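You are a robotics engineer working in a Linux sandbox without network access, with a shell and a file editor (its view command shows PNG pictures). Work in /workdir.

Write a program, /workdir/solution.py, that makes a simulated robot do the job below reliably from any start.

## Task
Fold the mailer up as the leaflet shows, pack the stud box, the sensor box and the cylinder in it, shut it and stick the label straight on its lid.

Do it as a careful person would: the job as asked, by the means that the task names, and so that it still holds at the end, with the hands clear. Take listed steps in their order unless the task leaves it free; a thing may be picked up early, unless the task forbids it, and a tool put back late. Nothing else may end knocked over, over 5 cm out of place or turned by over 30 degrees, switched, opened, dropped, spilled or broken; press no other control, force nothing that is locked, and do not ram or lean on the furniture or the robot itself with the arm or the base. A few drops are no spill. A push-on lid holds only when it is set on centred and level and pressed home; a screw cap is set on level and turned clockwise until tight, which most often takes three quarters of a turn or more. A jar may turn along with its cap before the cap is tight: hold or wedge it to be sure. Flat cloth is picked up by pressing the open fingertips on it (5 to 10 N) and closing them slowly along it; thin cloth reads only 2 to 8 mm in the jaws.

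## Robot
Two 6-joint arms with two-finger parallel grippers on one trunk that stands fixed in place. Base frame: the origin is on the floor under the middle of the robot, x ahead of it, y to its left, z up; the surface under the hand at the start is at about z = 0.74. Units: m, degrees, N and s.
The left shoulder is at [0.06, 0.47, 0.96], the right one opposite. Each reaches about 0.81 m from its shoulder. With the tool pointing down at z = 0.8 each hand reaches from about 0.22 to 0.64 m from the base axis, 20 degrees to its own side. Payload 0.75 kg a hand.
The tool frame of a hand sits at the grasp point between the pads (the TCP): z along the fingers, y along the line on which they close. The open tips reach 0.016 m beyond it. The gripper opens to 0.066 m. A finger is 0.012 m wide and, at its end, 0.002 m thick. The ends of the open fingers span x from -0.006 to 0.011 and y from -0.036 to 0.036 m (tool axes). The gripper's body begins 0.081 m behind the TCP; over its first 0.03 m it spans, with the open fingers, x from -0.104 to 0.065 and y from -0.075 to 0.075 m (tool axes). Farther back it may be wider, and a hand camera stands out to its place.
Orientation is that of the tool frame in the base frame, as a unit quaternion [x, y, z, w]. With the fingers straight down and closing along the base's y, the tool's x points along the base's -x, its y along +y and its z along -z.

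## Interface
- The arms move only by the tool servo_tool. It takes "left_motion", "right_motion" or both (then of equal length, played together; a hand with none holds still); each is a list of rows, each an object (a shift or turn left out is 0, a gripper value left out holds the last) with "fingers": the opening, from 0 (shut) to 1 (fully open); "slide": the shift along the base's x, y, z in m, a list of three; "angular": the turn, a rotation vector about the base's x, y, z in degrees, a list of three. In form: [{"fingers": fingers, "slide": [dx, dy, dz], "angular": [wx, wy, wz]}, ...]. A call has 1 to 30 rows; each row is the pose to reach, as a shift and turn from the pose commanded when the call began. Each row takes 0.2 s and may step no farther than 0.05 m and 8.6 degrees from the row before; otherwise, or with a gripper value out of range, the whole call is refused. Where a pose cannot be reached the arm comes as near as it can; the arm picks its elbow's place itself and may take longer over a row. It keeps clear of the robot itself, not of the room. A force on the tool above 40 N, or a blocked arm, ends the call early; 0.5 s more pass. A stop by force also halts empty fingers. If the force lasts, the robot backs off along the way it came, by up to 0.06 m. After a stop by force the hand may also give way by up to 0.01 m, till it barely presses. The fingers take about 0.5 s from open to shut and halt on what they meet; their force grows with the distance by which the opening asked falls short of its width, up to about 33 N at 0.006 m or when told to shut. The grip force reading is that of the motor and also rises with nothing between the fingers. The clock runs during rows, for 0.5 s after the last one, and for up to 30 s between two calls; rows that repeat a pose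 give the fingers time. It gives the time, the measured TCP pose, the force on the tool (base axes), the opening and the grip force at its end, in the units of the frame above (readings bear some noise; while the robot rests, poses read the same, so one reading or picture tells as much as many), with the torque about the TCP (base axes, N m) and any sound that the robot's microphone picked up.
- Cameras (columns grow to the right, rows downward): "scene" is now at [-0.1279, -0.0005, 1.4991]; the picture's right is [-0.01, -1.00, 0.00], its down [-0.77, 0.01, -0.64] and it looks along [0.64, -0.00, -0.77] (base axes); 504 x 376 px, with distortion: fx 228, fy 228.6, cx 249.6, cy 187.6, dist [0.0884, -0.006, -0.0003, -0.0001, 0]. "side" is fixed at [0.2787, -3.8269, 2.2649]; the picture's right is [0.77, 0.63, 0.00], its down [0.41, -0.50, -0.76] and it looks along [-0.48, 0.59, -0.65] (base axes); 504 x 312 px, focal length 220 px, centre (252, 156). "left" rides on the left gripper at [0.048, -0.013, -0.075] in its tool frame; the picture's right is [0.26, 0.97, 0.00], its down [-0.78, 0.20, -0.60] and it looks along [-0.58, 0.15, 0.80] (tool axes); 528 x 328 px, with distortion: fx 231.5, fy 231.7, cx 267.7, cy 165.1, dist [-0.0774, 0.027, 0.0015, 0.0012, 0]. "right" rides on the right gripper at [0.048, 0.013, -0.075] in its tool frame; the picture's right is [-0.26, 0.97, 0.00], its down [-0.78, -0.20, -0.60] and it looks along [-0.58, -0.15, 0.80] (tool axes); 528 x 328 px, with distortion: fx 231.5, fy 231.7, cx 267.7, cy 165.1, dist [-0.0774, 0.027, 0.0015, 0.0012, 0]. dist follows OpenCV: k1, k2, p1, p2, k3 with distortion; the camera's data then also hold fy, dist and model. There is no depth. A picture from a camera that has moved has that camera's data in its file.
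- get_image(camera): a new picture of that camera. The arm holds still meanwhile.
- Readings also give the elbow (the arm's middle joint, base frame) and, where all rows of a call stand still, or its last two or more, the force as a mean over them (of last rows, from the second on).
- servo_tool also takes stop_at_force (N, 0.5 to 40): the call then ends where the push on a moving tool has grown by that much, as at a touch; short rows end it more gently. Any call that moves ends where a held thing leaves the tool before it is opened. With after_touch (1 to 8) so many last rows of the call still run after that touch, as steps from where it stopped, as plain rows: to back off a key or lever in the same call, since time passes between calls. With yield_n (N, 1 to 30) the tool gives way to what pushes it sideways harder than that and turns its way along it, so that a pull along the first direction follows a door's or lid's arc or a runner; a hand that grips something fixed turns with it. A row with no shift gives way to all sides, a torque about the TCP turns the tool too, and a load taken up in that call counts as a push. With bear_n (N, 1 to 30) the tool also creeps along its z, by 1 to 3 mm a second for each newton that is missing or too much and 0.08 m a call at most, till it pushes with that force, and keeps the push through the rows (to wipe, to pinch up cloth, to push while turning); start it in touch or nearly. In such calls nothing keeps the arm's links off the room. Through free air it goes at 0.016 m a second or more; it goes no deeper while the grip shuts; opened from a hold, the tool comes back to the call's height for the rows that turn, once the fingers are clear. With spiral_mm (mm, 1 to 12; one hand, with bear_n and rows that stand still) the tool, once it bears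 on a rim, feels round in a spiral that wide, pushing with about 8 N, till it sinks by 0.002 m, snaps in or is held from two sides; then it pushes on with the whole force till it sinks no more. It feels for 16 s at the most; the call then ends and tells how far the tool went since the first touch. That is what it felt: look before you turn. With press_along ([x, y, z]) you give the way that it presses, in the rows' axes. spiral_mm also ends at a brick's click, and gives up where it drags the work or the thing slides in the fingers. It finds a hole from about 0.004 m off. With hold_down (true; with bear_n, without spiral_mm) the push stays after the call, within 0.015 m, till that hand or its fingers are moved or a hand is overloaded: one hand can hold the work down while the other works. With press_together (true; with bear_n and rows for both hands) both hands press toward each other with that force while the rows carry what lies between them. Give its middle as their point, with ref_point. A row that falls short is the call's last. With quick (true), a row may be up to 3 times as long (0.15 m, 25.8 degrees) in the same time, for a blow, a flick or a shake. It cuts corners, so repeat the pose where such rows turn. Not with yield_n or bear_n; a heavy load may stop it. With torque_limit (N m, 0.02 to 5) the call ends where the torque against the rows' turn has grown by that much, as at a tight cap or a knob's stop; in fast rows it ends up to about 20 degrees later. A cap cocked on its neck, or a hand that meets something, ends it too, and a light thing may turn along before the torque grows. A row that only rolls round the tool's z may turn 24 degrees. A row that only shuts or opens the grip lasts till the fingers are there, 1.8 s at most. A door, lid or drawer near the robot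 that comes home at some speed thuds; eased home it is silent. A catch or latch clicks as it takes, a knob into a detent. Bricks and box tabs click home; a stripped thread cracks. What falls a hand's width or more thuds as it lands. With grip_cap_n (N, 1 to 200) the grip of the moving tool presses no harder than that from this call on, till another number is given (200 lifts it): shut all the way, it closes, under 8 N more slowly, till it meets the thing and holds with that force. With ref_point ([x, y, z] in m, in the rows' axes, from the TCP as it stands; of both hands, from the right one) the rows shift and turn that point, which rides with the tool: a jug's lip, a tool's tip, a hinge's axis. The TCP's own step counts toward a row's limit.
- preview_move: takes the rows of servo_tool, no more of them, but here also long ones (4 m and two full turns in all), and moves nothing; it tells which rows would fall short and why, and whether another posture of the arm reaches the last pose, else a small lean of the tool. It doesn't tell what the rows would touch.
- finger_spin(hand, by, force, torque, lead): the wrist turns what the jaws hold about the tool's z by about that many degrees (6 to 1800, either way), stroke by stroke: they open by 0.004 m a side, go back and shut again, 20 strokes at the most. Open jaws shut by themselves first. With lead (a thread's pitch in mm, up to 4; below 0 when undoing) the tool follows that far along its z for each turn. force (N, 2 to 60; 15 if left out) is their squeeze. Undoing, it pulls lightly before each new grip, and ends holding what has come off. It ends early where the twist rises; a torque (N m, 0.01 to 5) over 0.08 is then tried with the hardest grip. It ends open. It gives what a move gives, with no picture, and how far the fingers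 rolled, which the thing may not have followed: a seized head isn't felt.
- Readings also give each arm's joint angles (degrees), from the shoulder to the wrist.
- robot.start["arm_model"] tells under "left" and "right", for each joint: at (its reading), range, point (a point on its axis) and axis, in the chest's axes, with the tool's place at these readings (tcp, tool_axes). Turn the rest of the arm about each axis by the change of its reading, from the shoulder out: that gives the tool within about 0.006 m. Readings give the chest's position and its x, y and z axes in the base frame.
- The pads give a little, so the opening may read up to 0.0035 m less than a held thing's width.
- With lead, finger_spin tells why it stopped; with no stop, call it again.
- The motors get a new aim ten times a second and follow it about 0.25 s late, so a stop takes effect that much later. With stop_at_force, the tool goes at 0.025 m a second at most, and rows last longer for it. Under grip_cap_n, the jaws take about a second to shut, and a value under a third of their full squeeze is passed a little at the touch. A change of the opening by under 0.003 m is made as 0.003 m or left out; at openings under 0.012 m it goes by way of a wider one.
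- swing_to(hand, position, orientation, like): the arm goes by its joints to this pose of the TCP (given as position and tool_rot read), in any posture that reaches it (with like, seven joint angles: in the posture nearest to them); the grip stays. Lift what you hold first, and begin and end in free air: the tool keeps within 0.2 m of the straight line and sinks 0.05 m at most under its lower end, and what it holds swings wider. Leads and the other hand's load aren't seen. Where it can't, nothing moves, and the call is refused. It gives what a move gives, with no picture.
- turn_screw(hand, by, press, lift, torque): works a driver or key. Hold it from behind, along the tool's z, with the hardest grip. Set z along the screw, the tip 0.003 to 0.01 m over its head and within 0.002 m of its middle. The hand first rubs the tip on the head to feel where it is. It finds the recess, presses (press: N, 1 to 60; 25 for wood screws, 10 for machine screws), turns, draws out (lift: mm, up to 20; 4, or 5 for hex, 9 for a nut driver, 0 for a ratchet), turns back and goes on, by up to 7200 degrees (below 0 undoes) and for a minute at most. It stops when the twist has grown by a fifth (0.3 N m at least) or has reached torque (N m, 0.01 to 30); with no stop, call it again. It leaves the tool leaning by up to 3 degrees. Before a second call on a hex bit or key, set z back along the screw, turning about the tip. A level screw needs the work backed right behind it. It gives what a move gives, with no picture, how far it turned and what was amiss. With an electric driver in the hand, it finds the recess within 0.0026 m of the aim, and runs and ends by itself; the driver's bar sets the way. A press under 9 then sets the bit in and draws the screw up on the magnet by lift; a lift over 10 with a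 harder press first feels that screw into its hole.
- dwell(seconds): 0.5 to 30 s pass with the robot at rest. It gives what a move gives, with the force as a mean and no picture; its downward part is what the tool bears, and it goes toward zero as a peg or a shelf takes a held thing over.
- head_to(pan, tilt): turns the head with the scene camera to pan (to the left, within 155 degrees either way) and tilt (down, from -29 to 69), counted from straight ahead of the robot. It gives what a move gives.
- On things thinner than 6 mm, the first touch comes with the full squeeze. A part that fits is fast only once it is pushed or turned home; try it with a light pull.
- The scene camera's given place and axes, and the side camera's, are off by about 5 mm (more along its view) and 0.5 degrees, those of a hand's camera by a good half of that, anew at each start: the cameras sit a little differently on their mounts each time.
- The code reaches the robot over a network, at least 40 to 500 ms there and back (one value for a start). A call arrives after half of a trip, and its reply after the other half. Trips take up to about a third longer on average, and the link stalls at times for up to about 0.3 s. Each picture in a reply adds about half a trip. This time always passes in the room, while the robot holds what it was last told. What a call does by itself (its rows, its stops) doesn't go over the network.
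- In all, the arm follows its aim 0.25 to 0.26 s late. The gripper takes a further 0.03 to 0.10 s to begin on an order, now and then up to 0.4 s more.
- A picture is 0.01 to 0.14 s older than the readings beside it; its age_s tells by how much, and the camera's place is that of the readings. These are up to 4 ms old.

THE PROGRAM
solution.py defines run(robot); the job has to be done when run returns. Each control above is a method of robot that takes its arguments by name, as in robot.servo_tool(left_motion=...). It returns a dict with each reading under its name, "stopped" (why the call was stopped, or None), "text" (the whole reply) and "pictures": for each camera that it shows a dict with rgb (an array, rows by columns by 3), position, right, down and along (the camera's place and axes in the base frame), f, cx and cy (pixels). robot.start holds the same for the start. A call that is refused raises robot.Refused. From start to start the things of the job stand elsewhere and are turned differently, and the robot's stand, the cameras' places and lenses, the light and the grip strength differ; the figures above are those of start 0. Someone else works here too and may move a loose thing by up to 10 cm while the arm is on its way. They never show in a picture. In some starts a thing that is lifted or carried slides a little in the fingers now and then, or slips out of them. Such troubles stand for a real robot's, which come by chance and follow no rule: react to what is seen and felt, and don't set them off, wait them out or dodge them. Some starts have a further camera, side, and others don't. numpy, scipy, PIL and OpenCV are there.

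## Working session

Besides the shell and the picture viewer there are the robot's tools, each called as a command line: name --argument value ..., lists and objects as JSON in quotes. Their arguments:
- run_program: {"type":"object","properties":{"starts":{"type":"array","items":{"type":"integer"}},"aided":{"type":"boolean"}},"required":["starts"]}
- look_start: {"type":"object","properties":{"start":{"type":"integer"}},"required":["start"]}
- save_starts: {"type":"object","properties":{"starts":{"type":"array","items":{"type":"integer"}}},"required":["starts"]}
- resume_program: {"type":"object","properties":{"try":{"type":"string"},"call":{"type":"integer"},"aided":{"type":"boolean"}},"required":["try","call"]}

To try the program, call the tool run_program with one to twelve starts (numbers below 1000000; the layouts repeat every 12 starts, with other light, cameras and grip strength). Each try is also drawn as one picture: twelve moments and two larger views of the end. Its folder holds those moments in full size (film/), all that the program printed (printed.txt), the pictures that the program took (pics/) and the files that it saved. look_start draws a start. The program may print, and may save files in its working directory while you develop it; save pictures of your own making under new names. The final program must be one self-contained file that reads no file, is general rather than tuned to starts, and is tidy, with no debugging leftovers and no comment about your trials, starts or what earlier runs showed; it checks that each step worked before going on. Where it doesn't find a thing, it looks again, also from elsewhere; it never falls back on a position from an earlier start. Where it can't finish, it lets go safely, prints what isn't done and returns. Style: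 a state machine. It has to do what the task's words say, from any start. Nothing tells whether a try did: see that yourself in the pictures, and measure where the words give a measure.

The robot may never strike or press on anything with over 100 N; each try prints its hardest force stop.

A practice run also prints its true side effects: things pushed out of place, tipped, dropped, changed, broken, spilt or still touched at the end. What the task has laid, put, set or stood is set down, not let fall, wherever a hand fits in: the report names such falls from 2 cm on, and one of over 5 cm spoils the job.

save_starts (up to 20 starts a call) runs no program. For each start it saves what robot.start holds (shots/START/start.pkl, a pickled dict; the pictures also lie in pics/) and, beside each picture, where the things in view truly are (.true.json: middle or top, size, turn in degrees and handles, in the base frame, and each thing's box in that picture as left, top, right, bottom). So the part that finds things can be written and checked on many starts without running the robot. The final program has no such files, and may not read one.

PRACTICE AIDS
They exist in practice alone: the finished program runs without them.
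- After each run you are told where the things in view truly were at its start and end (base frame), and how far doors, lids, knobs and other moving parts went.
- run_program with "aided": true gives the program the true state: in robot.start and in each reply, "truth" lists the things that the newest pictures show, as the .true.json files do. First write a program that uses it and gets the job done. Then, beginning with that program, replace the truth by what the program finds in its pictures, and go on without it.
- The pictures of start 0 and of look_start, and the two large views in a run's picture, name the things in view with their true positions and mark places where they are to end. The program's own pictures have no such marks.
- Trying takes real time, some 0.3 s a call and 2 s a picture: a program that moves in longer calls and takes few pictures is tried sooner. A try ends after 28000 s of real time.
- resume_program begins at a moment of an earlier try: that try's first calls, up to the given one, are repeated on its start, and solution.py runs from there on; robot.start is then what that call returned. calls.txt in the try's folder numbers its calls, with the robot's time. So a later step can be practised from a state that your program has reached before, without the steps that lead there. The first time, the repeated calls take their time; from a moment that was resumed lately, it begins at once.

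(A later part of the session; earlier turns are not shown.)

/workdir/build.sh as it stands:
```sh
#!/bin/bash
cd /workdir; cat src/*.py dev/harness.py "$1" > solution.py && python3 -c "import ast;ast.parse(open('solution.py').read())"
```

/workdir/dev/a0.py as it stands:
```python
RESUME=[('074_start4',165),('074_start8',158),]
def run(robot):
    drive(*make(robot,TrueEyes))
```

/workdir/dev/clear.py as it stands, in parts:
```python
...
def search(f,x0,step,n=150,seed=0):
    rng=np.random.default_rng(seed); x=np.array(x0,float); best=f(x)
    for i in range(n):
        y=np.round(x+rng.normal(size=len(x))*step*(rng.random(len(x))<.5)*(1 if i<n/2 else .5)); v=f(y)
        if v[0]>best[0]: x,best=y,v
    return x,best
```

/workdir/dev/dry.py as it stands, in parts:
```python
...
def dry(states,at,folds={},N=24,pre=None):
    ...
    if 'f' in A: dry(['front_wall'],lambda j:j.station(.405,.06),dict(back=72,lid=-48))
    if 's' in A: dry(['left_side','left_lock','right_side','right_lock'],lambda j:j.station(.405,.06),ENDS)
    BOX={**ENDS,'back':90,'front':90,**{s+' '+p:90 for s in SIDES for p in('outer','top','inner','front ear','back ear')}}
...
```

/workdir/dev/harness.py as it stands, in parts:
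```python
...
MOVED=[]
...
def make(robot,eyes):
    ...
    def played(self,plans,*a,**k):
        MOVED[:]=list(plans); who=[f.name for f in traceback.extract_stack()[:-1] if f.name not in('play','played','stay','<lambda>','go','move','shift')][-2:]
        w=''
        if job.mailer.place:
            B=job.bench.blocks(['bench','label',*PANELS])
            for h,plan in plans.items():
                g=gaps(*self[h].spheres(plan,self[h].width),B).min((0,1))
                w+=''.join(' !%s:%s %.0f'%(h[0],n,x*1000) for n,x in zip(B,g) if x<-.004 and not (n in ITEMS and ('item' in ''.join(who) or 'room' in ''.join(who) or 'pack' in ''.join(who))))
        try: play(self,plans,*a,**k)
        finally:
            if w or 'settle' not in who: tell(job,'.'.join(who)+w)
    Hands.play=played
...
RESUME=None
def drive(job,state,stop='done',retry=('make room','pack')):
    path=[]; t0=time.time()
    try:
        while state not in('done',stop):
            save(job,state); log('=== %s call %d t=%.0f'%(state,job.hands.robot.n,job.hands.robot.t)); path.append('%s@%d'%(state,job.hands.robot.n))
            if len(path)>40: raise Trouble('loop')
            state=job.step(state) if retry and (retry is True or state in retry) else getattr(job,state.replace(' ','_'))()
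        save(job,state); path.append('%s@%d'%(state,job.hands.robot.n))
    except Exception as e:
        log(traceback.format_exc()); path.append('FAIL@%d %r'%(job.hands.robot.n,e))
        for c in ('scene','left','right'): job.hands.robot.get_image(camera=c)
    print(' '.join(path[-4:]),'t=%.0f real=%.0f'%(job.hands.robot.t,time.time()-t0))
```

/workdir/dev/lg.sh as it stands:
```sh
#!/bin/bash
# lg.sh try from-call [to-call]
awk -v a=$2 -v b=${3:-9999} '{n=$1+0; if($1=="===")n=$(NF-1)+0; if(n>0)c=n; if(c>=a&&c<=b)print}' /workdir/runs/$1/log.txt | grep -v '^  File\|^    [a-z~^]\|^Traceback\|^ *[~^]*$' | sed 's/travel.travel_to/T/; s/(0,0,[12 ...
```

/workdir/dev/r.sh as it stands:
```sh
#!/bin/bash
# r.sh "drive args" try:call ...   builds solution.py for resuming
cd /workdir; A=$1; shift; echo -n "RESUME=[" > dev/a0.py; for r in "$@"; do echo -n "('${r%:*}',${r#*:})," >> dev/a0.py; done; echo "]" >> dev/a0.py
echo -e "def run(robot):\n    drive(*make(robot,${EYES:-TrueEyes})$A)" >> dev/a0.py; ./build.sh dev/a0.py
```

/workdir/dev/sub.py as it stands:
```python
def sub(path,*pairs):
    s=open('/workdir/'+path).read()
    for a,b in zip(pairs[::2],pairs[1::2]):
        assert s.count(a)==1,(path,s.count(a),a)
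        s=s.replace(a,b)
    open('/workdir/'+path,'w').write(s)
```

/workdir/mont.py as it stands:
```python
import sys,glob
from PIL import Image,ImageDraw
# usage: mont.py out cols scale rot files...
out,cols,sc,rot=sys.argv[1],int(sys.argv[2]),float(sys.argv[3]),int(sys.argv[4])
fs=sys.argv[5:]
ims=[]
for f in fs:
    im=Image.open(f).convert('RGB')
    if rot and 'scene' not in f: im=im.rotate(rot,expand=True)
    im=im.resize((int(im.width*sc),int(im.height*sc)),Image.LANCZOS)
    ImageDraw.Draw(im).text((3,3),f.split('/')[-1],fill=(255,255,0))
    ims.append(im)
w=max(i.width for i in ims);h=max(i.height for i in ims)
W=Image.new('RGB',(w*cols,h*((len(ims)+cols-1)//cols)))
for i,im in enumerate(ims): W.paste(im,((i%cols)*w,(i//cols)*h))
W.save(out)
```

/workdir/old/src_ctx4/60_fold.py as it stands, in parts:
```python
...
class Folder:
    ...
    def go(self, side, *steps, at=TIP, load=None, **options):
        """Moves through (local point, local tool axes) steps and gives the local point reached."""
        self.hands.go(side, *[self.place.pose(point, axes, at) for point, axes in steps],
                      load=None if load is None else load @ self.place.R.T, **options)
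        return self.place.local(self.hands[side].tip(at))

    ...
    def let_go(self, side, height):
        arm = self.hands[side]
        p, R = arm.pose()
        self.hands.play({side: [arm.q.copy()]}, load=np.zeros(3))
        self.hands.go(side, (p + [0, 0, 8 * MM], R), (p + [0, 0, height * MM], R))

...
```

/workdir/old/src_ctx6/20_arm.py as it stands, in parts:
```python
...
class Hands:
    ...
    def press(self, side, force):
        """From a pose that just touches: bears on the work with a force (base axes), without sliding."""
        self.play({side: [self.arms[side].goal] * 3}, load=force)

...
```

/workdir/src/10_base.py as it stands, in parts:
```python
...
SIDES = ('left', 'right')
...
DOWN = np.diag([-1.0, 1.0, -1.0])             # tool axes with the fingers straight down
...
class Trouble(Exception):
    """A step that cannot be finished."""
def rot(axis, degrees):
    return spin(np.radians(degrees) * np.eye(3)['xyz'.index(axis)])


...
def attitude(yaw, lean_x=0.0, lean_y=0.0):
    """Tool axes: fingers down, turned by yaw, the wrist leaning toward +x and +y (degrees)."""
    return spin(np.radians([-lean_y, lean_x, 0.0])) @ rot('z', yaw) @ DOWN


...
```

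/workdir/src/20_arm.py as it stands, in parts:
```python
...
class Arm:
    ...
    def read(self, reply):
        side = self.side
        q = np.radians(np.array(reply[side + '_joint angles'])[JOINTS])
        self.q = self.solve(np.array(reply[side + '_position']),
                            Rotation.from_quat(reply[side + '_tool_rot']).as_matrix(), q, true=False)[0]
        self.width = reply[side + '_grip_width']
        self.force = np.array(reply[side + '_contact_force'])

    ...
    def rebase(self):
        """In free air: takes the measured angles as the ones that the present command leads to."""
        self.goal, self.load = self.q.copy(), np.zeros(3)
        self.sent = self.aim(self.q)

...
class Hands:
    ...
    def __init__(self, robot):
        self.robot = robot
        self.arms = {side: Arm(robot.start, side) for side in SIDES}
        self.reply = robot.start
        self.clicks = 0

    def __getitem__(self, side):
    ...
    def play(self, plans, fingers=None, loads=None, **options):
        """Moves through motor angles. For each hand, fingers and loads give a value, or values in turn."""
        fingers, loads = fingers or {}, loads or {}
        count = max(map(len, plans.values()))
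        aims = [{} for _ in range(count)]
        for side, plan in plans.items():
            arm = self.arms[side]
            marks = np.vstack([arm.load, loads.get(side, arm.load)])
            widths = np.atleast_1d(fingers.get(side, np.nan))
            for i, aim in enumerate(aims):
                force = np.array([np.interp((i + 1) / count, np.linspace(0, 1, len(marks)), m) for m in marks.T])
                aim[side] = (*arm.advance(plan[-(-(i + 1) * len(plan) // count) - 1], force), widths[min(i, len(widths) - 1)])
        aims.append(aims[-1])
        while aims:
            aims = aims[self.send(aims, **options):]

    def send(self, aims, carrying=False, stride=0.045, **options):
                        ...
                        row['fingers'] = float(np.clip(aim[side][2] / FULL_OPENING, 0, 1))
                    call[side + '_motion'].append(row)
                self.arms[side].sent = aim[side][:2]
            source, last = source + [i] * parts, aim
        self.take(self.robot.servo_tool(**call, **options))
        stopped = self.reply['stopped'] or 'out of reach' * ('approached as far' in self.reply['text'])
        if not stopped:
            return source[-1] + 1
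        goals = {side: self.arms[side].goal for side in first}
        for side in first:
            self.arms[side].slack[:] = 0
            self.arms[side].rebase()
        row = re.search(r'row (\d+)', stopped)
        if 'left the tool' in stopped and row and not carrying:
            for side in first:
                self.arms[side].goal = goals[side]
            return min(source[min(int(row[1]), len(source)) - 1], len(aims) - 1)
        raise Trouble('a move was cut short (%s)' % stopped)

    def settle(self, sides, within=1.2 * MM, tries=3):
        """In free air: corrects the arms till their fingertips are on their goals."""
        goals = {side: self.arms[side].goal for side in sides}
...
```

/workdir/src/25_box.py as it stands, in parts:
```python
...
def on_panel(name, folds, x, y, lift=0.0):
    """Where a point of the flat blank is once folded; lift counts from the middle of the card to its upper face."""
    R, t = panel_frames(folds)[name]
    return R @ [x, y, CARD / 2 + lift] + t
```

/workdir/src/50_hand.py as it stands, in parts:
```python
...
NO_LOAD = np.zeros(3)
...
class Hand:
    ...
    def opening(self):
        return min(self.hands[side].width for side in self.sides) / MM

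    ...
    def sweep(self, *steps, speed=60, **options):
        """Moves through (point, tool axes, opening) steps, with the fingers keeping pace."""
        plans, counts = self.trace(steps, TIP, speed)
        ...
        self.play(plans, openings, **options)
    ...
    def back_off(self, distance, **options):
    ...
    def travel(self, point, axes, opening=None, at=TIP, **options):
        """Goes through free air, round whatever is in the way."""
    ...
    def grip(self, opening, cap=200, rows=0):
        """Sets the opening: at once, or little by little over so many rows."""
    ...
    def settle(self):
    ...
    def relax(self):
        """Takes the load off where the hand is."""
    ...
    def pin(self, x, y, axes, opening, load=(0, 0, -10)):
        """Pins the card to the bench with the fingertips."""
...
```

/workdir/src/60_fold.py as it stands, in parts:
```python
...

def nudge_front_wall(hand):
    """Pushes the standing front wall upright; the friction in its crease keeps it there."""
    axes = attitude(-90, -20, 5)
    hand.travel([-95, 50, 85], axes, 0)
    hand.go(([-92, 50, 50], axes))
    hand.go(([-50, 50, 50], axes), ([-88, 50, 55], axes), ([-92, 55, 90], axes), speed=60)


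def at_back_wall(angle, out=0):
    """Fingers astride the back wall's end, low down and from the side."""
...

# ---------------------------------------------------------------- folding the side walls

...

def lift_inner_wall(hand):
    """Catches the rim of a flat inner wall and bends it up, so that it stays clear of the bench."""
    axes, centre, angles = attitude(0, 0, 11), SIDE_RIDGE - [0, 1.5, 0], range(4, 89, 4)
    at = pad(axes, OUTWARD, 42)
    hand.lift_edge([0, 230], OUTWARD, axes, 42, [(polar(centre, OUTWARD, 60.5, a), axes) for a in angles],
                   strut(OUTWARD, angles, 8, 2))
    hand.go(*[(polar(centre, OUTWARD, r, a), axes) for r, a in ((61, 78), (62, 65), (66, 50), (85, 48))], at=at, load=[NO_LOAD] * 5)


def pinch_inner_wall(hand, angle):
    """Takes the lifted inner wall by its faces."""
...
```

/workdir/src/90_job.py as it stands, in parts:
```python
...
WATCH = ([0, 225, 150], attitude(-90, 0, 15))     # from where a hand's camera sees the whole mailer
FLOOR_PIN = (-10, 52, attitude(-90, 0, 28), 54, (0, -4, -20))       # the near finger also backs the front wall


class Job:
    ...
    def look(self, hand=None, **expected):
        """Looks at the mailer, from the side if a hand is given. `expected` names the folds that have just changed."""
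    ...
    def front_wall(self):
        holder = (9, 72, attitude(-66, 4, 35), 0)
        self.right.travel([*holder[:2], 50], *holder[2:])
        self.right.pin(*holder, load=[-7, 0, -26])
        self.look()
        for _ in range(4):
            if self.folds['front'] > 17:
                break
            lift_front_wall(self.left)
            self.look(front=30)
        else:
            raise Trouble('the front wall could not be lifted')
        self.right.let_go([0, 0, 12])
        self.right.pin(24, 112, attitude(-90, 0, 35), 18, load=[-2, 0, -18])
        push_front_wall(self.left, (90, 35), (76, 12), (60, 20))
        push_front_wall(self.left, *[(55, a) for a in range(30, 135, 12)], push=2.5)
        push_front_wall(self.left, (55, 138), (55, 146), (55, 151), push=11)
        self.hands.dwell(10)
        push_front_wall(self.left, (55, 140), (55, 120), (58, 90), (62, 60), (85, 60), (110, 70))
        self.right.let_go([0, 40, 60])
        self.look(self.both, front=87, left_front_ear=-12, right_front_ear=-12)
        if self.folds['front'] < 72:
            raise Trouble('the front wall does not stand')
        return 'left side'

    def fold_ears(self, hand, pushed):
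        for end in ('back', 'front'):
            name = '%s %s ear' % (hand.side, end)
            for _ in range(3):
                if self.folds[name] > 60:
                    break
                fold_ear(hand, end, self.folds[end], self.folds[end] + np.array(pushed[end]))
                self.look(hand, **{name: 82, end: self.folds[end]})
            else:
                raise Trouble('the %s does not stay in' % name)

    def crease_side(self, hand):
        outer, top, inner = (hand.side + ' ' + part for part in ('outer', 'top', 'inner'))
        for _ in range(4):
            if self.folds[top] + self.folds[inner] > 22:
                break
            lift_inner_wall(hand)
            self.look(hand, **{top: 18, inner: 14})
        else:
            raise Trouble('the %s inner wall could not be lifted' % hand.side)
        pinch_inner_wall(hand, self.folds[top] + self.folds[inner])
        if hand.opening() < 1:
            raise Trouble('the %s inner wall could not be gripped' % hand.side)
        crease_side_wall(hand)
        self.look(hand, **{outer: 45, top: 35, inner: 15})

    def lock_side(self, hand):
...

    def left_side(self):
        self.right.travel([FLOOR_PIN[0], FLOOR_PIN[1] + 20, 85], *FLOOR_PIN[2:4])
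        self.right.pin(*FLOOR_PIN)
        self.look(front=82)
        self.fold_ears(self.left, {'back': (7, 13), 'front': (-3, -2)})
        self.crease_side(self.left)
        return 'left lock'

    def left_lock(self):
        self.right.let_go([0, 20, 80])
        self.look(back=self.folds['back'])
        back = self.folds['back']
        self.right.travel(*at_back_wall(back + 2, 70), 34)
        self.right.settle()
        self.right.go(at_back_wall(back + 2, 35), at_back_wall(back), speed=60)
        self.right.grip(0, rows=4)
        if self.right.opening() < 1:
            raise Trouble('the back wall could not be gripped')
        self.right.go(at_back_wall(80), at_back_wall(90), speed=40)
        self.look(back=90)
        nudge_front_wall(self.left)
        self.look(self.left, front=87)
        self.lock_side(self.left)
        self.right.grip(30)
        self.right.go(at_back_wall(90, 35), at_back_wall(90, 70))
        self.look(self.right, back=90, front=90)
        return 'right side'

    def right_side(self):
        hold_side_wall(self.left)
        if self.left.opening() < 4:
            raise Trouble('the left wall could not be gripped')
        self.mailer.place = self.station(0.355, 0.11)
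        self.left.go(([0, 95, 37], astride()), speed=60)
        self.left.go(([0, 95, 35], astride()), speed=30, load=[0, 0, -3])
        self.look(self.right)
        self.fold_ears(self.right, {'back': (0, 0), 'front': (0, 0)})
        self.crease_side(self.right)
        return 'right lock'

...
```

```bash
cd /workdir && cat dev/sub.py && python3 - <<'E'
exec(open('dev/sub.py').read())
s=open('src/60_fold.py').read()
a=s.index('def nudge_front_wall'); b=s.index('# ---------------------------------------------------------------- folding the side walls')
s=s[:a].rstrip()+'\n\n\n'+s[b:]
s=s.replace('''def lift_inner_wall(hand):''','''def upright_end_wall(hand, end, wall, ear):
    """Takes an end wall by its folded ear and presses that ear down on the floor, which stands the wall upright."""
    s, name = (1 if end == 'back' else -1), 'left %s ear' % end

    def at_ear(wall, ear, rise=0):
        axes = rot('y', s * (90 - wall) - 13 * (1 + s)) @ DOWN
        return on_panel(name, {end: wall, name: ear}, s * 88, 128) - rise * axes[:, 2], axes

    hand.travel(*at_ear(wall, ear, 50), 36)
    hand.settle()
    hand.go(at_ear(wall, ear))
    hand.sweep((*at_ear(wall, 90), 0), speed=5)
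    hand.grip(0)
    if hand.opening() < 1:
        raise Trouble('the %s ear could not be gripped' % end)
    hand.go(at_ear((wall + 91) / 2, 90), at_ear(91, 90), speed=20, load=[NO_LOAD, [0, 0, -10]])


def lift_inner_wall(hand):''')
open('src/60_fold.py','w').write(s)
sub('src/90_job.py',
"FLOOR_PIN = (-10, 52, attitude(-90, 0, 28), 54, (0, -4, -20))       # the near finger also backs the front wall\n","",
"""            raise Trouble('the front wall does not stand')
        return 'left side'
""","""            raise Trouble('the front wall does not stand')
        return 'right ears'

    def pin_floor(self, hand):
        \"\"\"Pins the floor between the standing end walls; the near finger also backs the front wall.\"\"\"
        axes = attitude(90, 0, 15)
        hand.travel([-10, 33, 85], axes, 54)
        hand.pin(-10, 33, axes, 54, load=(0, -4, -20))
        self.look(front=84)
""",
"""    def fold_ears(self, hand, pushed):
        for end in ('back', 'front'):""","""    def fold_ears(self, hand):
        for end, pushed in (('back', (7, 13)), ('front', (-3, -2))):""",
"np.array(pushed[end])","np.array(pushed)",
"""    def left_side(self):
        self.right.travel([FLOOR_PIN[0], FLOOR_PIN[1] + 20, 85], *FLOOR_PIN[2:4])
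        self.right.pin(*FLOOR_PIN)
        self.look(front=82)
        self.fold_ears(self.left, {'back': (7, 13), 'front': (-3, -2)})
""","""    def right_ears(self):
        self.pin_floor(self.left)
        self.fold_ears(self.right)
        self.left.let_go([0, 0, 80])
        self.left.travel(*WATCH)
        return 'left side'

    def left_side(self):
        self.pin_floor(self.right)
        self.fold_ears(self.left)
""",
"""        self.right.let_go([0, 20, 80])
        self.look(back=self.folds['back'])
        back = self.folds['back']
        self.right.travel(*at_back_wall(back + 2, 70), 34)
        self.right.settle()
        self.right.go(at_back_wall(back + 2, 35), at_back_wall(back), speed=60)
        self.right.grip(0, rows=4)
        if self.right.opening() < 1:
            raise Trouble('the back wall could not be gripped')
        self.right.go(at_back_wall(80), at_back_wall(90), speed=40)
        self.look(back=90)
        nudge_front_wall(self.left)
        self.look(self.left, front=87)
        self.lock_side(self.left)
        self.right.grip(30)
        self.right.go(at_back_wall(90, 35), at_back_wall(90, 70))
        self.look(self.right, back=90, front=90)
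""","""        self.right.let_go([0, 0, 80])
        for end in ('front', 'back'):
            ear = 'right %s ear' % end
            self.look(self.right, **{end: self.folds[end], ear: self.folds[ear]})
            upright_end_wall(self.right, end, self.folds[end], self.folds[ear])
            self.look(**{end: 90, ear: 90})
            if end == 'back':
                self.lock_side(self.left)
            self.right.relax()
            self.right.grip(30)
            self.right.back_off(50)
        self.look(self.right, back=90, front=90)
""",
"""        self.fold_ears(self.right, {'back': (0, 0), 'front': (0, 0)})
""","")
sub('dev/dry.py',"dry(['left_side',","dry(['right_ears','left_side',")
E
python3 dev/dry.py s c; ls runs/074_start4/ck* runs/074_start8/ck* runs/074_start9/ck* runs/074_start2/ck*
```

```text
def sub(path,*pairs):
    s=open('/workdir/'+path).read()
    for a,b in zip(pairs[::2],pairs[1::2]):
        assert s.count(a)==1,(path,s.count(a),a)
        s=s.replace(a,b)
    open('/workdir/'+path,'w').write(s)
['right_ears', 'left_side', 'left_lock', 'right_side', 'right_lock'] t=321
   lift_inner_wall.lift_edge right feeder n=6 min 4
   crease_side.pinch_inner_wall right feeder n=2 min 4
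   fold_ears.fold_ear right feeder n=1 min 2
['flap', 'wings', 'shut', 'label'] t=199
   wings.bend_wings left wrist0 n=6 min 7
   wings.squeeze_wings right feeder n=8 min -2
   dry.label right deck n=13 min -3
   label.grip right feeder n=10 min -4
   wings.squeeze_wings right joint1 n=11 min 4
   dry.label right feeder n=8 min -4
   label.grip right deck n=2 min 0
   dry.shut left deck n=2 min 1
   wings.bend_wings right wrist0 n=2 min 9
runs/074_start2/ck_0000.pkl
runs/074_start2/ck_0025.pkl
runs/074_start2/ck_0039.pkl
runs/074_start2/ck_0054.pkl
runs/074_start2/ck_0069.pkl
runs/074_start2/ck_0085.pkl
runs/074_start2/ck_0090.pkl
runs/074_start2/ck_0133.pkl
runs/074_start2/ck_0149.pkl
runs/074_start2/ck_0189.pkl
runs/074_start4/ck_0000.pkl
runs/074_start4/ck_0025.pkl
runs/074_start4/ck_0042.pkl
runs/074_start4/ck_0059.pkl
runs/074_start4/ck_0064.pkl
runs/074_start4/ck_0107.pkl
runs/074_start4/ck_0122.pkl
runs/074_start4/ck_0165.pkl
runs/074_start8/ck_0000.pkl
runs/074_start8/ck_0025.pkl
runs/074_start8/ck_0040.pkl
runs/074_start8/ck_0055.pkl
runs/074_start8/ck_0060.pkl
runs/074_start8/ck_0101.pkl
runs/074_start8/ck_0117.pkl
runs/074_start8/ck_0158.pkl
runs/074_start9/ck_0000.pkl
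runs/074_start9/ck_0025.pkl
runs/074_start9/ck_0041.pkl
runs/074_start9/ck_0057.pkl
runs/074_start9/ck_0062.pkl
runs/074_start9/ck_0103.pkl
runs/074_start9/ck_0117.pkl
runs/074_start9/ck_0133.pkl
runs/074_start9/ck_0188.pkl
```

```bash
cd /workdir && python3 - <<'E'
exec(open('dev/sub.py').read())
sub('dev/harness.py',"retry=('make room','pack')):\n    path=[]","retry=('make room','pack'),begin=None):\n    state=begin or state; path=[]")
E
dev/r.sh ",begin='right ears',stop='pack'" 074_start4:165 074_start8:158 074_start9:188 074_start2:189
```

```text
(no output)
```

resume_program --try "074_start4" --call 165 --aided true

```text
start 4: the program ran to its end; ended at 413 s after 82 calls; force stops 1, the hardest at 40 N; side effects: spares box left side is still touched; spares box left roll is still touched; spares box left inner is still touched; picture: runs/076_start4/film.png
truly, at the start (base frame, m): mailer middle [0.293, 0.146, 0.741], turned -59.0 degrees; stud box middle [0.257, 0.369, 0.749], turned -54.0 degrees; mailer inside top [0.296, 0.148, 0.743], turned -59.0 degrees; sensor box middle [0.321, 0.484, 0.748], turned 52.0 degrees; cylinder middle [0.541, 0.376, 0.748], turned -81.0 degrees; label middle [0.262, -0.262, 0.815], turned -103.0 degrees; mailer right front ear middle [0.28, -0.001, 0.741], turned to -0.0 degrees (shut 90.0, open 0.0); mailer right outer wall middle [0.359, 0.034, 0.741], turned to -0.0 degrees (shut 90.0, open 0.0); mailer right wall top middle [0.377, 0.004, 0.741], turned to 0.0 degrees (shut 90.0, open 0.0); mailer front wall middle [0.217, 0.101, 0.741], turned to 0.0 degrees (shut 90.0, open 0.0); mailer right inner wall middle [0.395, -0.025, 0.741], turned to 0.0 degrees (shut 90.0, open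 0.0); mailer right back ear middle [0.428, 0.087, 0.741], turned to 0.0 degrees (shut 90.0, open 0.0); mailer back wall middle [0.368, 0.191, 0.741], turned to -0.0 degrees (shut 90.0, open 0.0); mailer left outer wall middle [0.226, 0.258, 0.741], turned to -0.0 degrees (shut 90.0, open 0.0); mailer right lid wing middle [0.499, 0.141, 0.741], turned to 0.0 degrees (shut 90.0, open 0.0); mailer left lid wing middle [0.386, 0.33, 0.741], turned to 0.0 degrees (shut 90.0, open 0.0)
truly, at the end (base frame, m): mailer middle [0.407, 0.06, 0.741], turned -90.0 degrees; stud box middle [0.436, 0.419, 0.749], turned -53.0 degrees; mailer inside top [0.411, 0.06, 0.743], turned -90.0 degrees; sensor box middle [0.321, 0.484, 0.748], turned 52.0 degrees; cylinder middle [0.541, 0.376, 0.748], turned -81.0 degrees; label middle [0.262, -0.262, 0.815], turned -103.0 degrees; mailer left wall top middle [0.407, 0.219, 0.761], turned to 84.6 degrees (shut 90.0, open 0.0); mailer left inner wall middle [0.407, 0.209, 0.794], turned to 8.4 degrees (shut 90.0, open 0.0); mailer left outer wall middle [0.407, 0.189, 0.75], turned to 15.1 degrees (shut 90.0, open 0.0); mailer right front ear middle [0.369, -0.036, 0.776], turned to 86.2 degrees (shut 90.0, open 0.0); mailer front wall middle [0.344, 0.06, 0.772], turned to 78.0 degrees (shut 90.0, open 0.0); mailer left front ear middle [0.369, 0.157, 0.776], turned to 85.7 degrees (shut 90.0, open 0.0); mailer left back ear middle [0.45, 0.16, 0.778], turned to 79.6 degrees (shut 90.0, open 0.0); mailer right back ear middle [0.45, -0.04, 0.778], turned to 77.9 degrees (shut 90.0, open 0.0); mailer back wall middle [0.474, 0.06, 0.771], turned to 71.2 degrees (shut 90.0, open 0.0); mailer right outer wall middle [0.407, -0.07, 0.742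], turned to 0.6 degrees (shut 90.0, open 0.0)
truly, parts that move: mailer right front ear turns from 90 (shut) to 0 (open) degrees: -0 at the start, -24.8 to 151.4 on the way, 86.2 at the end; mailer right outer wall turns from 90 (shut) to 0 (open) degrees: -0 at the start, -0 to 0.7 on the way, 0.6 at the end; mailer right wall top turns from 90 (shut) to 0 (open) degrees: 0 at the start, 0 to 0.4 on the way, 0.3 at the end; mailer front wall turns from 90 (shut) to 0 (open) degrees: 0 at the start, 0 to 91.3 on the way, 78 at the end; mailer right inner wall turns from 90 (shut) to 0 (open) degrees: 0 at the start, 0 to 0 on the way, -0 at the end; mailer right back ear turns from 90 (shut) to 0 (open) degrees: 0 at the start, -19.2 to 138.1 on the way, 77.9 at the end; mailer back wall turns from 90 (shut) to 0 (open) degrees: -0 at the start, -0 to 76.1 on the way, 71.2 at the end; mailer left outer wall turns from 90 (shut) to 0 (open) degrees: -0 at the start, -0 to 90.3 on the way, 15.1 at the end
right ears@165 left side@193 FAIL@244 Trouble('a move was cut short (stopped in row 11 (right hand): the force on the tool passed its limit at 40 N (the readings are from after the stop); the commanded pose is now the measured one)') t=412 real=305
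```

```bash
cd /workdir && dev/lg.sh 076_start4 165 178;  dev/lg.sh 076_start4 184 197; dev/lg.sh 076_start4 232
```

```text
=== right ears call 165 t=0
166 T m ba=76 fr=91 Lbe=-19 Lfe=-25 li=-48 Rbe=-19 Rfe=-25 | l(-9,34,85)e(1,1,0)f(-3,4,1)w54
167 pin_floor.pin m(-1,-0,1,a1,t0) fr=83 | l(-10,33,11)e(-0,-0,-1)f(1,-1,2)w54
168 pin_floor.pin m(-1,-0,1,a1,t0)  | l(-10,34,5)e(0,1,1)f(-1,1,4)w54
169 pin.press m(-1,-0,1,a1,t0)  | l(-9,33,5)e(1,0,1)f(2,3,19)w54
172 SEE fr m(-1,-0,1,a1,t0)  | l(-9,33,5)e(1,0,1)f(2,3,19)w54
173 T m  | r(94,-158,56)e(-1,-1,0)f(-4,-3,2)w0
174 fold_ears.fold_ear m(2,0,1,a1,t0) Rw=-7 | r(101,-132,23)e(6,-10,-3)f(-6,-11,1)w0
175 fold_ears.fold_ear m(2,0,1,a1,t0) ba=73 Rbe=137 Rw=-0 | r(30,-60,36)e(-4,2,0)f(-5,-5,2)w0
177 fold_ears.fold_ear m(2,0,1,a1,t0) Rbe=78 | r(25,-161,88)e(-2,1,-1)f(4,3,-2)w0
178 T m(2,0,1,a1,t0)  | r(-0,-223,152)e(-0,2,2)f(0,2,-2)w0
184 fold_ears.fold_ear m fr=79 Rfe=151 | r(-40,-62,39)e(-1,-0,0)f(-4,-5,2)w0
186 fold_ears.fold_ear m Rfe=86 | r(-31,-161,89)e(-2,0,-1)f(4,3,-3)w0
187 T m  | r(-2,-226,150)e(-2,-1,0)f(-1,-1,-4)w0
190 SEE Rfe,fr m  | r(-2,-226,150)e(-2,-1,0)f(-1,-1,-4)w0
191 let_go.relax m  | l(-8,34,5)e(0,0,0)f(3,-4,-2)w54
192 right_ears.let_go m  | l(-9,35,85)e(-1,1,0)f(-0,1,-3)w54
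193 T m  | l(1,227,149)e(1,2,-1)f(3,-2,-1)w54
=== left side call 193 t=325
194 T m  | r(-12,-31,86)e(-2,2,1)f(-3,-2,1)w54
195 pin_floor.pin m  | r(-13,-32,13)e(-3,2,1)f(1,2,2)w54
233 SEE Lt,Li m  | l(2,226,148)e(2,1,-2)f(1,-1,-2)w42
234 T m  | l(-10,222,68)e(0,1,-1)f(1,-1,2)w57
238 crease_side.pinch_inner_wall m  | l(-0,199,20)e(-0,1,-0)f(-3,2,2)w57
239 pinch_inner_wall.sweep m(-1,1,1,a0,t0) Li=51 Lo=4 Lt=8 | l(-1,182,32)e(-1,-1,-2)f(-0,1,-2)w3
240 crease_side.crease_side_wall m(-2,2,1,a1,t0) Lbe=88 Lfe=88 Li=9 Lo=86 Lt=-3 | l(-0,104,101)e(-0,6,-5)f(-2,5,-6)w2
241 crease_side_wall.grip m(-2,2,1,a1,t0)  | l(-0,104,101)e(-0,6,-5)f(-3,5,-6)w2
242 crease_side.crease_side_wall m(-2,2,1,a1,t0) Lbe=90 Lo=90 | l(-1,100,61)e(-1,2,-2)f(1,1,5)w3
243 crease_side_wall.grip m(-2,2,1,a1,t0)  | l(-1,100,61)e(-1,2,-2)f(-1,1,9)w2
   [244] stops so far: 1, the hardest at 40 N
   [244] stopped in row 11 (right hand): the force on the tool passed its limit at 40 N (the readings are from after the stop); the commanded pose is 
244 crease_side.crease_side_wall m(-1,1,1,a1,t0) Lbe=80 Lfe=86 Lo=15 Lt=85 | l(-2,160,21)e(0,0,0)f(2,-2,-0)w3
              ((75, -3), (60, -6), (45, -9), (30, -12), (12, -15), (30, -12), (45, -9), (60, -6), (75, -3), (88, 0),
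               (70, 5), (50, 10))], speed=70, load=[NO_LOAD] * 12)
<run_path>.Trouble: a move was cut short (stopped in row 11 (right hand): the force on the tool passed its limit at 40 N (the readings are from after 
```

```bash
cd /workdir && tail -8 runs/076_start4/calls.txt | cut -c1-600; dev/lg.sh 076_start4 194 202; ls runs/076_start4/pics | tail -5; python3 mont.py /tmp/m.png 2 1 0 $(ls runs/076_start4/pics/*.png | tail -3)
```

```text
240 404.6 s servo_tool
241 406.0 s servo_tool
242 408.0 s servo_tool
243 409.4 s servo_tool
244 412.2 s servo_tool
245 412.3 s get_image
246 412.4 s get_image
247 412.5 s get_image
194 T m  | r(-12,-31,86)e(-2,2,1)f(-3,-2,1)w54
195 pin_floor.pin m  | r(-13,-32,13)e(-3,2,1)f(1,2,2)w54
199 pin_floor.pin m  | r(-11,-34,4)e(-1,-1,0)f(-0,1,2)w54
200 pin.press m  | r(-11,-33,3)e(-1,-0,-1)f(2,-1,20)w54
282_scene.png
283_left.json
283_left.png
284_right.json
284_right.png
```

View /tmp/m.png

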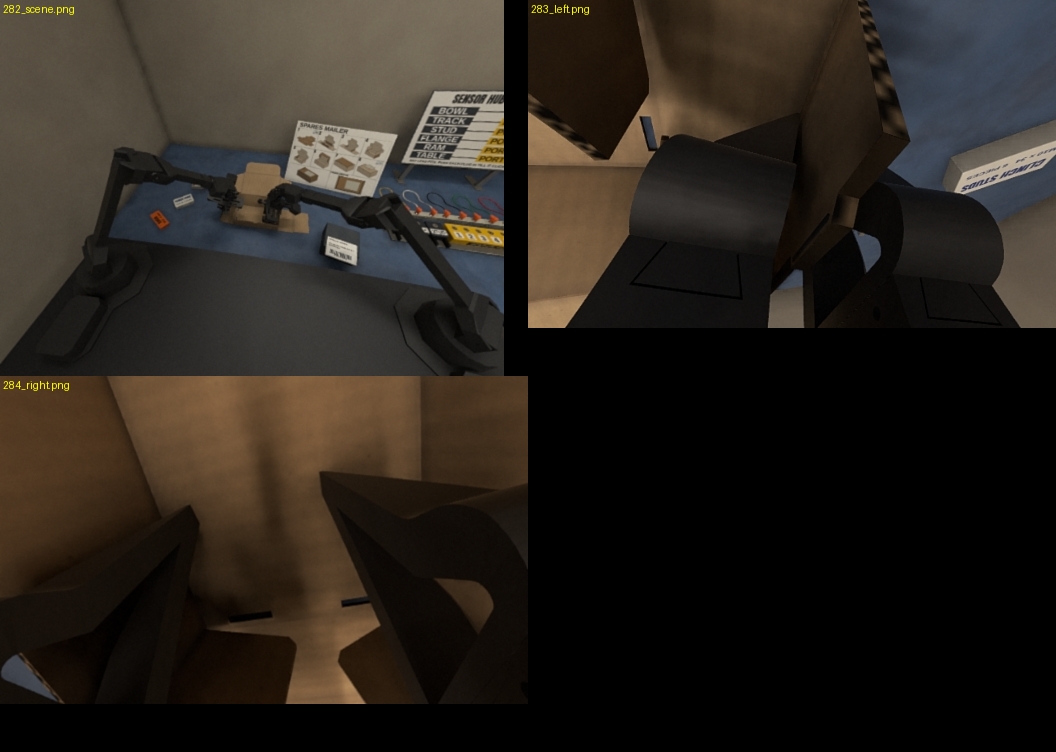

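```bash
cd /workdir && python3 - <<'E'
exec(open('dev/sub.py').read())
sub('src/20_arm.py',"""        goals = {side: self.arms[side].goal for side in first}
        for side in first:
            self.arms[side].slack[:] = 0
            self.arms[side].rebase()
        row = re.search(r'row (\\d+)', stopped)
        if 'left the tool' in stopped and row and not carrying:
            for side in first:
                self.arms[side].goal = goals[side]
            return min(source[min(int(row[1]), len(source)) - 1], len(aims) - 1)
        raise Trouble('a move was cut short (%s)' % stopped)
""","""        goals = {side: self.arms[side].goal for side in first}
        for side in first:
            self.arms[side].slack[:] = 0
            self.arms[side].rebase()
        row = re.search(r'row (\\d+)', stopped)
        jolted = any(side + ' hand' in stopped for side in SIDES if side not in first)
        self.stops += 1
        if row and self.stops < 5 and (jolted or 'left the tool' in stopped and not carrying):
            for side in first:
                self.arms[side].goal = goals[side]
            return min(source[min(int(row[1]), len(source)) - 1], len(aims) - 1)
        raise Trouble('a move was cut short (%s)' % stopped)
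""","        aims.append(aims[-1])\n","        aims.append(aims[-1])\n        self.stops = 0\n",
"        self.clicks = 0\n","        self.clicks = self.stops = 0\n")
sub('src/90_job.py',"""    def crease_side(self, hand):""","""    def crease_side(self, hand, holder):""",
"""        pinch_inner_wall(hand, self""","""        holder.press([0, 0, -8])
        pinch_inner_wall(hand, self""",
"self.crease_side(self.left)","self.crease_side(self.left, self.right)","self.crease_side(self.right)","self.crease_side(self.right, self.left)")
sub('dev/harness.py',"""            if w or 'settle' not in who""","""            if self.stops: MOVED[:]=SIDES
            if w or 'settle' not in who""")
E
dev/r.sh ",stop='pack'" 076_start4:193
```

```text
(no output)
```

resume_program --try "076_start4" --call 193 --aided true

```text
start 4: the program ran to its end; ended at 654 s after 208 calls; force stops 0; side effects: none; picture: runs/077_start4/film.png
truly, at the start (base frame, m): mailer middle [0.293, 0.146, 0.741], turned -59.0 degrees; stud box middle [0.257, 0.369, 0.749], turned -54.0 degrees; mailer inside top [0.296, 0.148, 0.743], turned -59.0 degrees; sensor box middle [0.321, 0.484, 0.748], turned 52.0 degrees; cylinder middle [0.541, 0.376, 0.748], turned -81.0 degrees; label middle [0.262, -0.262, 0.815], turned -103.0 degrees; mailer right front ear middle [0.28, -0.001, 0.741], turned to -0.0 degrees (shut 90.0, open 0.0); mailer right outer wall middle [0.359, 0.034, 0.741], turned to -0.0 degrees (shut 90.0, open 0.0); mailer right wall top middle [0.377, 0.004, 0.741], turned to 0.0 degrees (shut 90.0, open 0.0); mailer front wall middle [0.217, 0.101, 0.741], turned to 0.0 degrees (shut 90.0, open 0.0); mailer right inner wall middle [0.395,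 -0.025, 0.741], turned to 0.0 degrees (shut 90.0, open 0.0); mailer right back ear middle [0.428, 0.087, 0.741], turned to 0.0 degrees (shut 90.0, open 0.0); mailer back wall middle [0.368, 0.191, 0.741], turned to -0.0 degrees (shut 90.0, open 0.0); mailer left outer wall middle [0.226, 0.258, 0.741], turned to -0.0 degrees (shut 90.0, open 0.0); mailer right lid wing middle [0.499, 0.141, 0.741], turned to 0.0 degrees (shut 90.0, open 0.0); mailer left lid wing middle [0.386, 0.33, 0.741], turned to 0.0 degrees (shut 90.0, open 0.0)
truly, at the end (base frame, m): mailer middle [0.356, 0.085, 0.741], turned -88.0 degrees; stud box middle [0.436, 0.419, 0.749], turned -53.0 degrees; mailer inside top [0.36, 0.085, 0.743], turned -88.0 degrees; sensor box middle [0.321, 0.484, 0.748], turned 52.0 degrees; cylinder middle [0.541, 0.376, 0.748], turned -81.0 degrees; label middle [0.262, -0.262, 0.815], turned -103.0 degrees; mailer left wall top middle [0.353, 0.18, 0.805], turned to 86.6 degrees (shut 90.0, open 0.0); mailer left lid wing middle [0.452, 0.199, 0.84], turned to -1.1 degrees (shut 90.0, open 0.0); mailer right wall top middle [0.36, -0.01, 0.805], turned to 79.5 degrees (shut 90.0, open 0.0); mailer right lid wing middle [0.46, -0.021, 0.84], turned to -0.3 degrees (shut 90.0, open 0.0); mailer left outer wall middle [0.353, 0.184, 0.773], turned to 89.6 degrees (shut 90.0, open 0.0); mailer left inner wall middle [0.353, 0.177, 0.774], turned to 92.8 degrees (shut 90.0, open 0.0); label feeder middle [0.305, -0.272, 0.777], turned -103.0 degrees; mailer right outer wall middle [0.36, -0.013, 0.773], turned to 89.6 degrees (shut 90.0, open 0.0); mailer right inner wall middle [0.36, -0.006, 0.775], turned to 99.7 degrees (shut 90.0, open 0.0); mailer right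 back ear middle [0.392, -0.009, 0.772], turned to 89.5 degrees (shut 90.0, open 0.0)
truly, parts that move: mailer right front ear turns from 90 (shut) to 0 (open) degrees: -0 at the start, -24.8 to 151.4 on the way, 86.8 at the end; mailer right outer wall turns from 90 (shut) to 0 (open) degrees: -0 at the start, -0.1 to 90.4 on the way, 89.6 at the end; mailer right wall top turns from 90 (shut) to 0 (open) degrees: 0 at the start, -3 to 80.5 on the way, 79.5 at the end; mailer front wall turns from 90 (shut) to 0 (open) degrees: 0 at the start, 0 to 91.4 on the way, 90.3 at the end; mailer right inner wall turns from 90 (shut) to 0 (open) degrees: 0 at the start, -0.1 to 111.2 on the way, 99.7 at the end; mailer right back ear turns from 90 (shut) to 0 (open) degrees: 0 at the start, -19.2 to 138.1 on the way, 89.5 at the end; mailer back wall turns from 90 (shut) to 0 (open) degrees: -0 at the start, -0 to 91.2 on the way, 89 at the end; mailer left outer wall turns from 90 (shut) to 0 (open) degrees: -0 at the start, -0 to 92.5 on the way, 89.6 at the end
left lock@251 right side@318 right lock@358 pack@401 t=653 real=712
```

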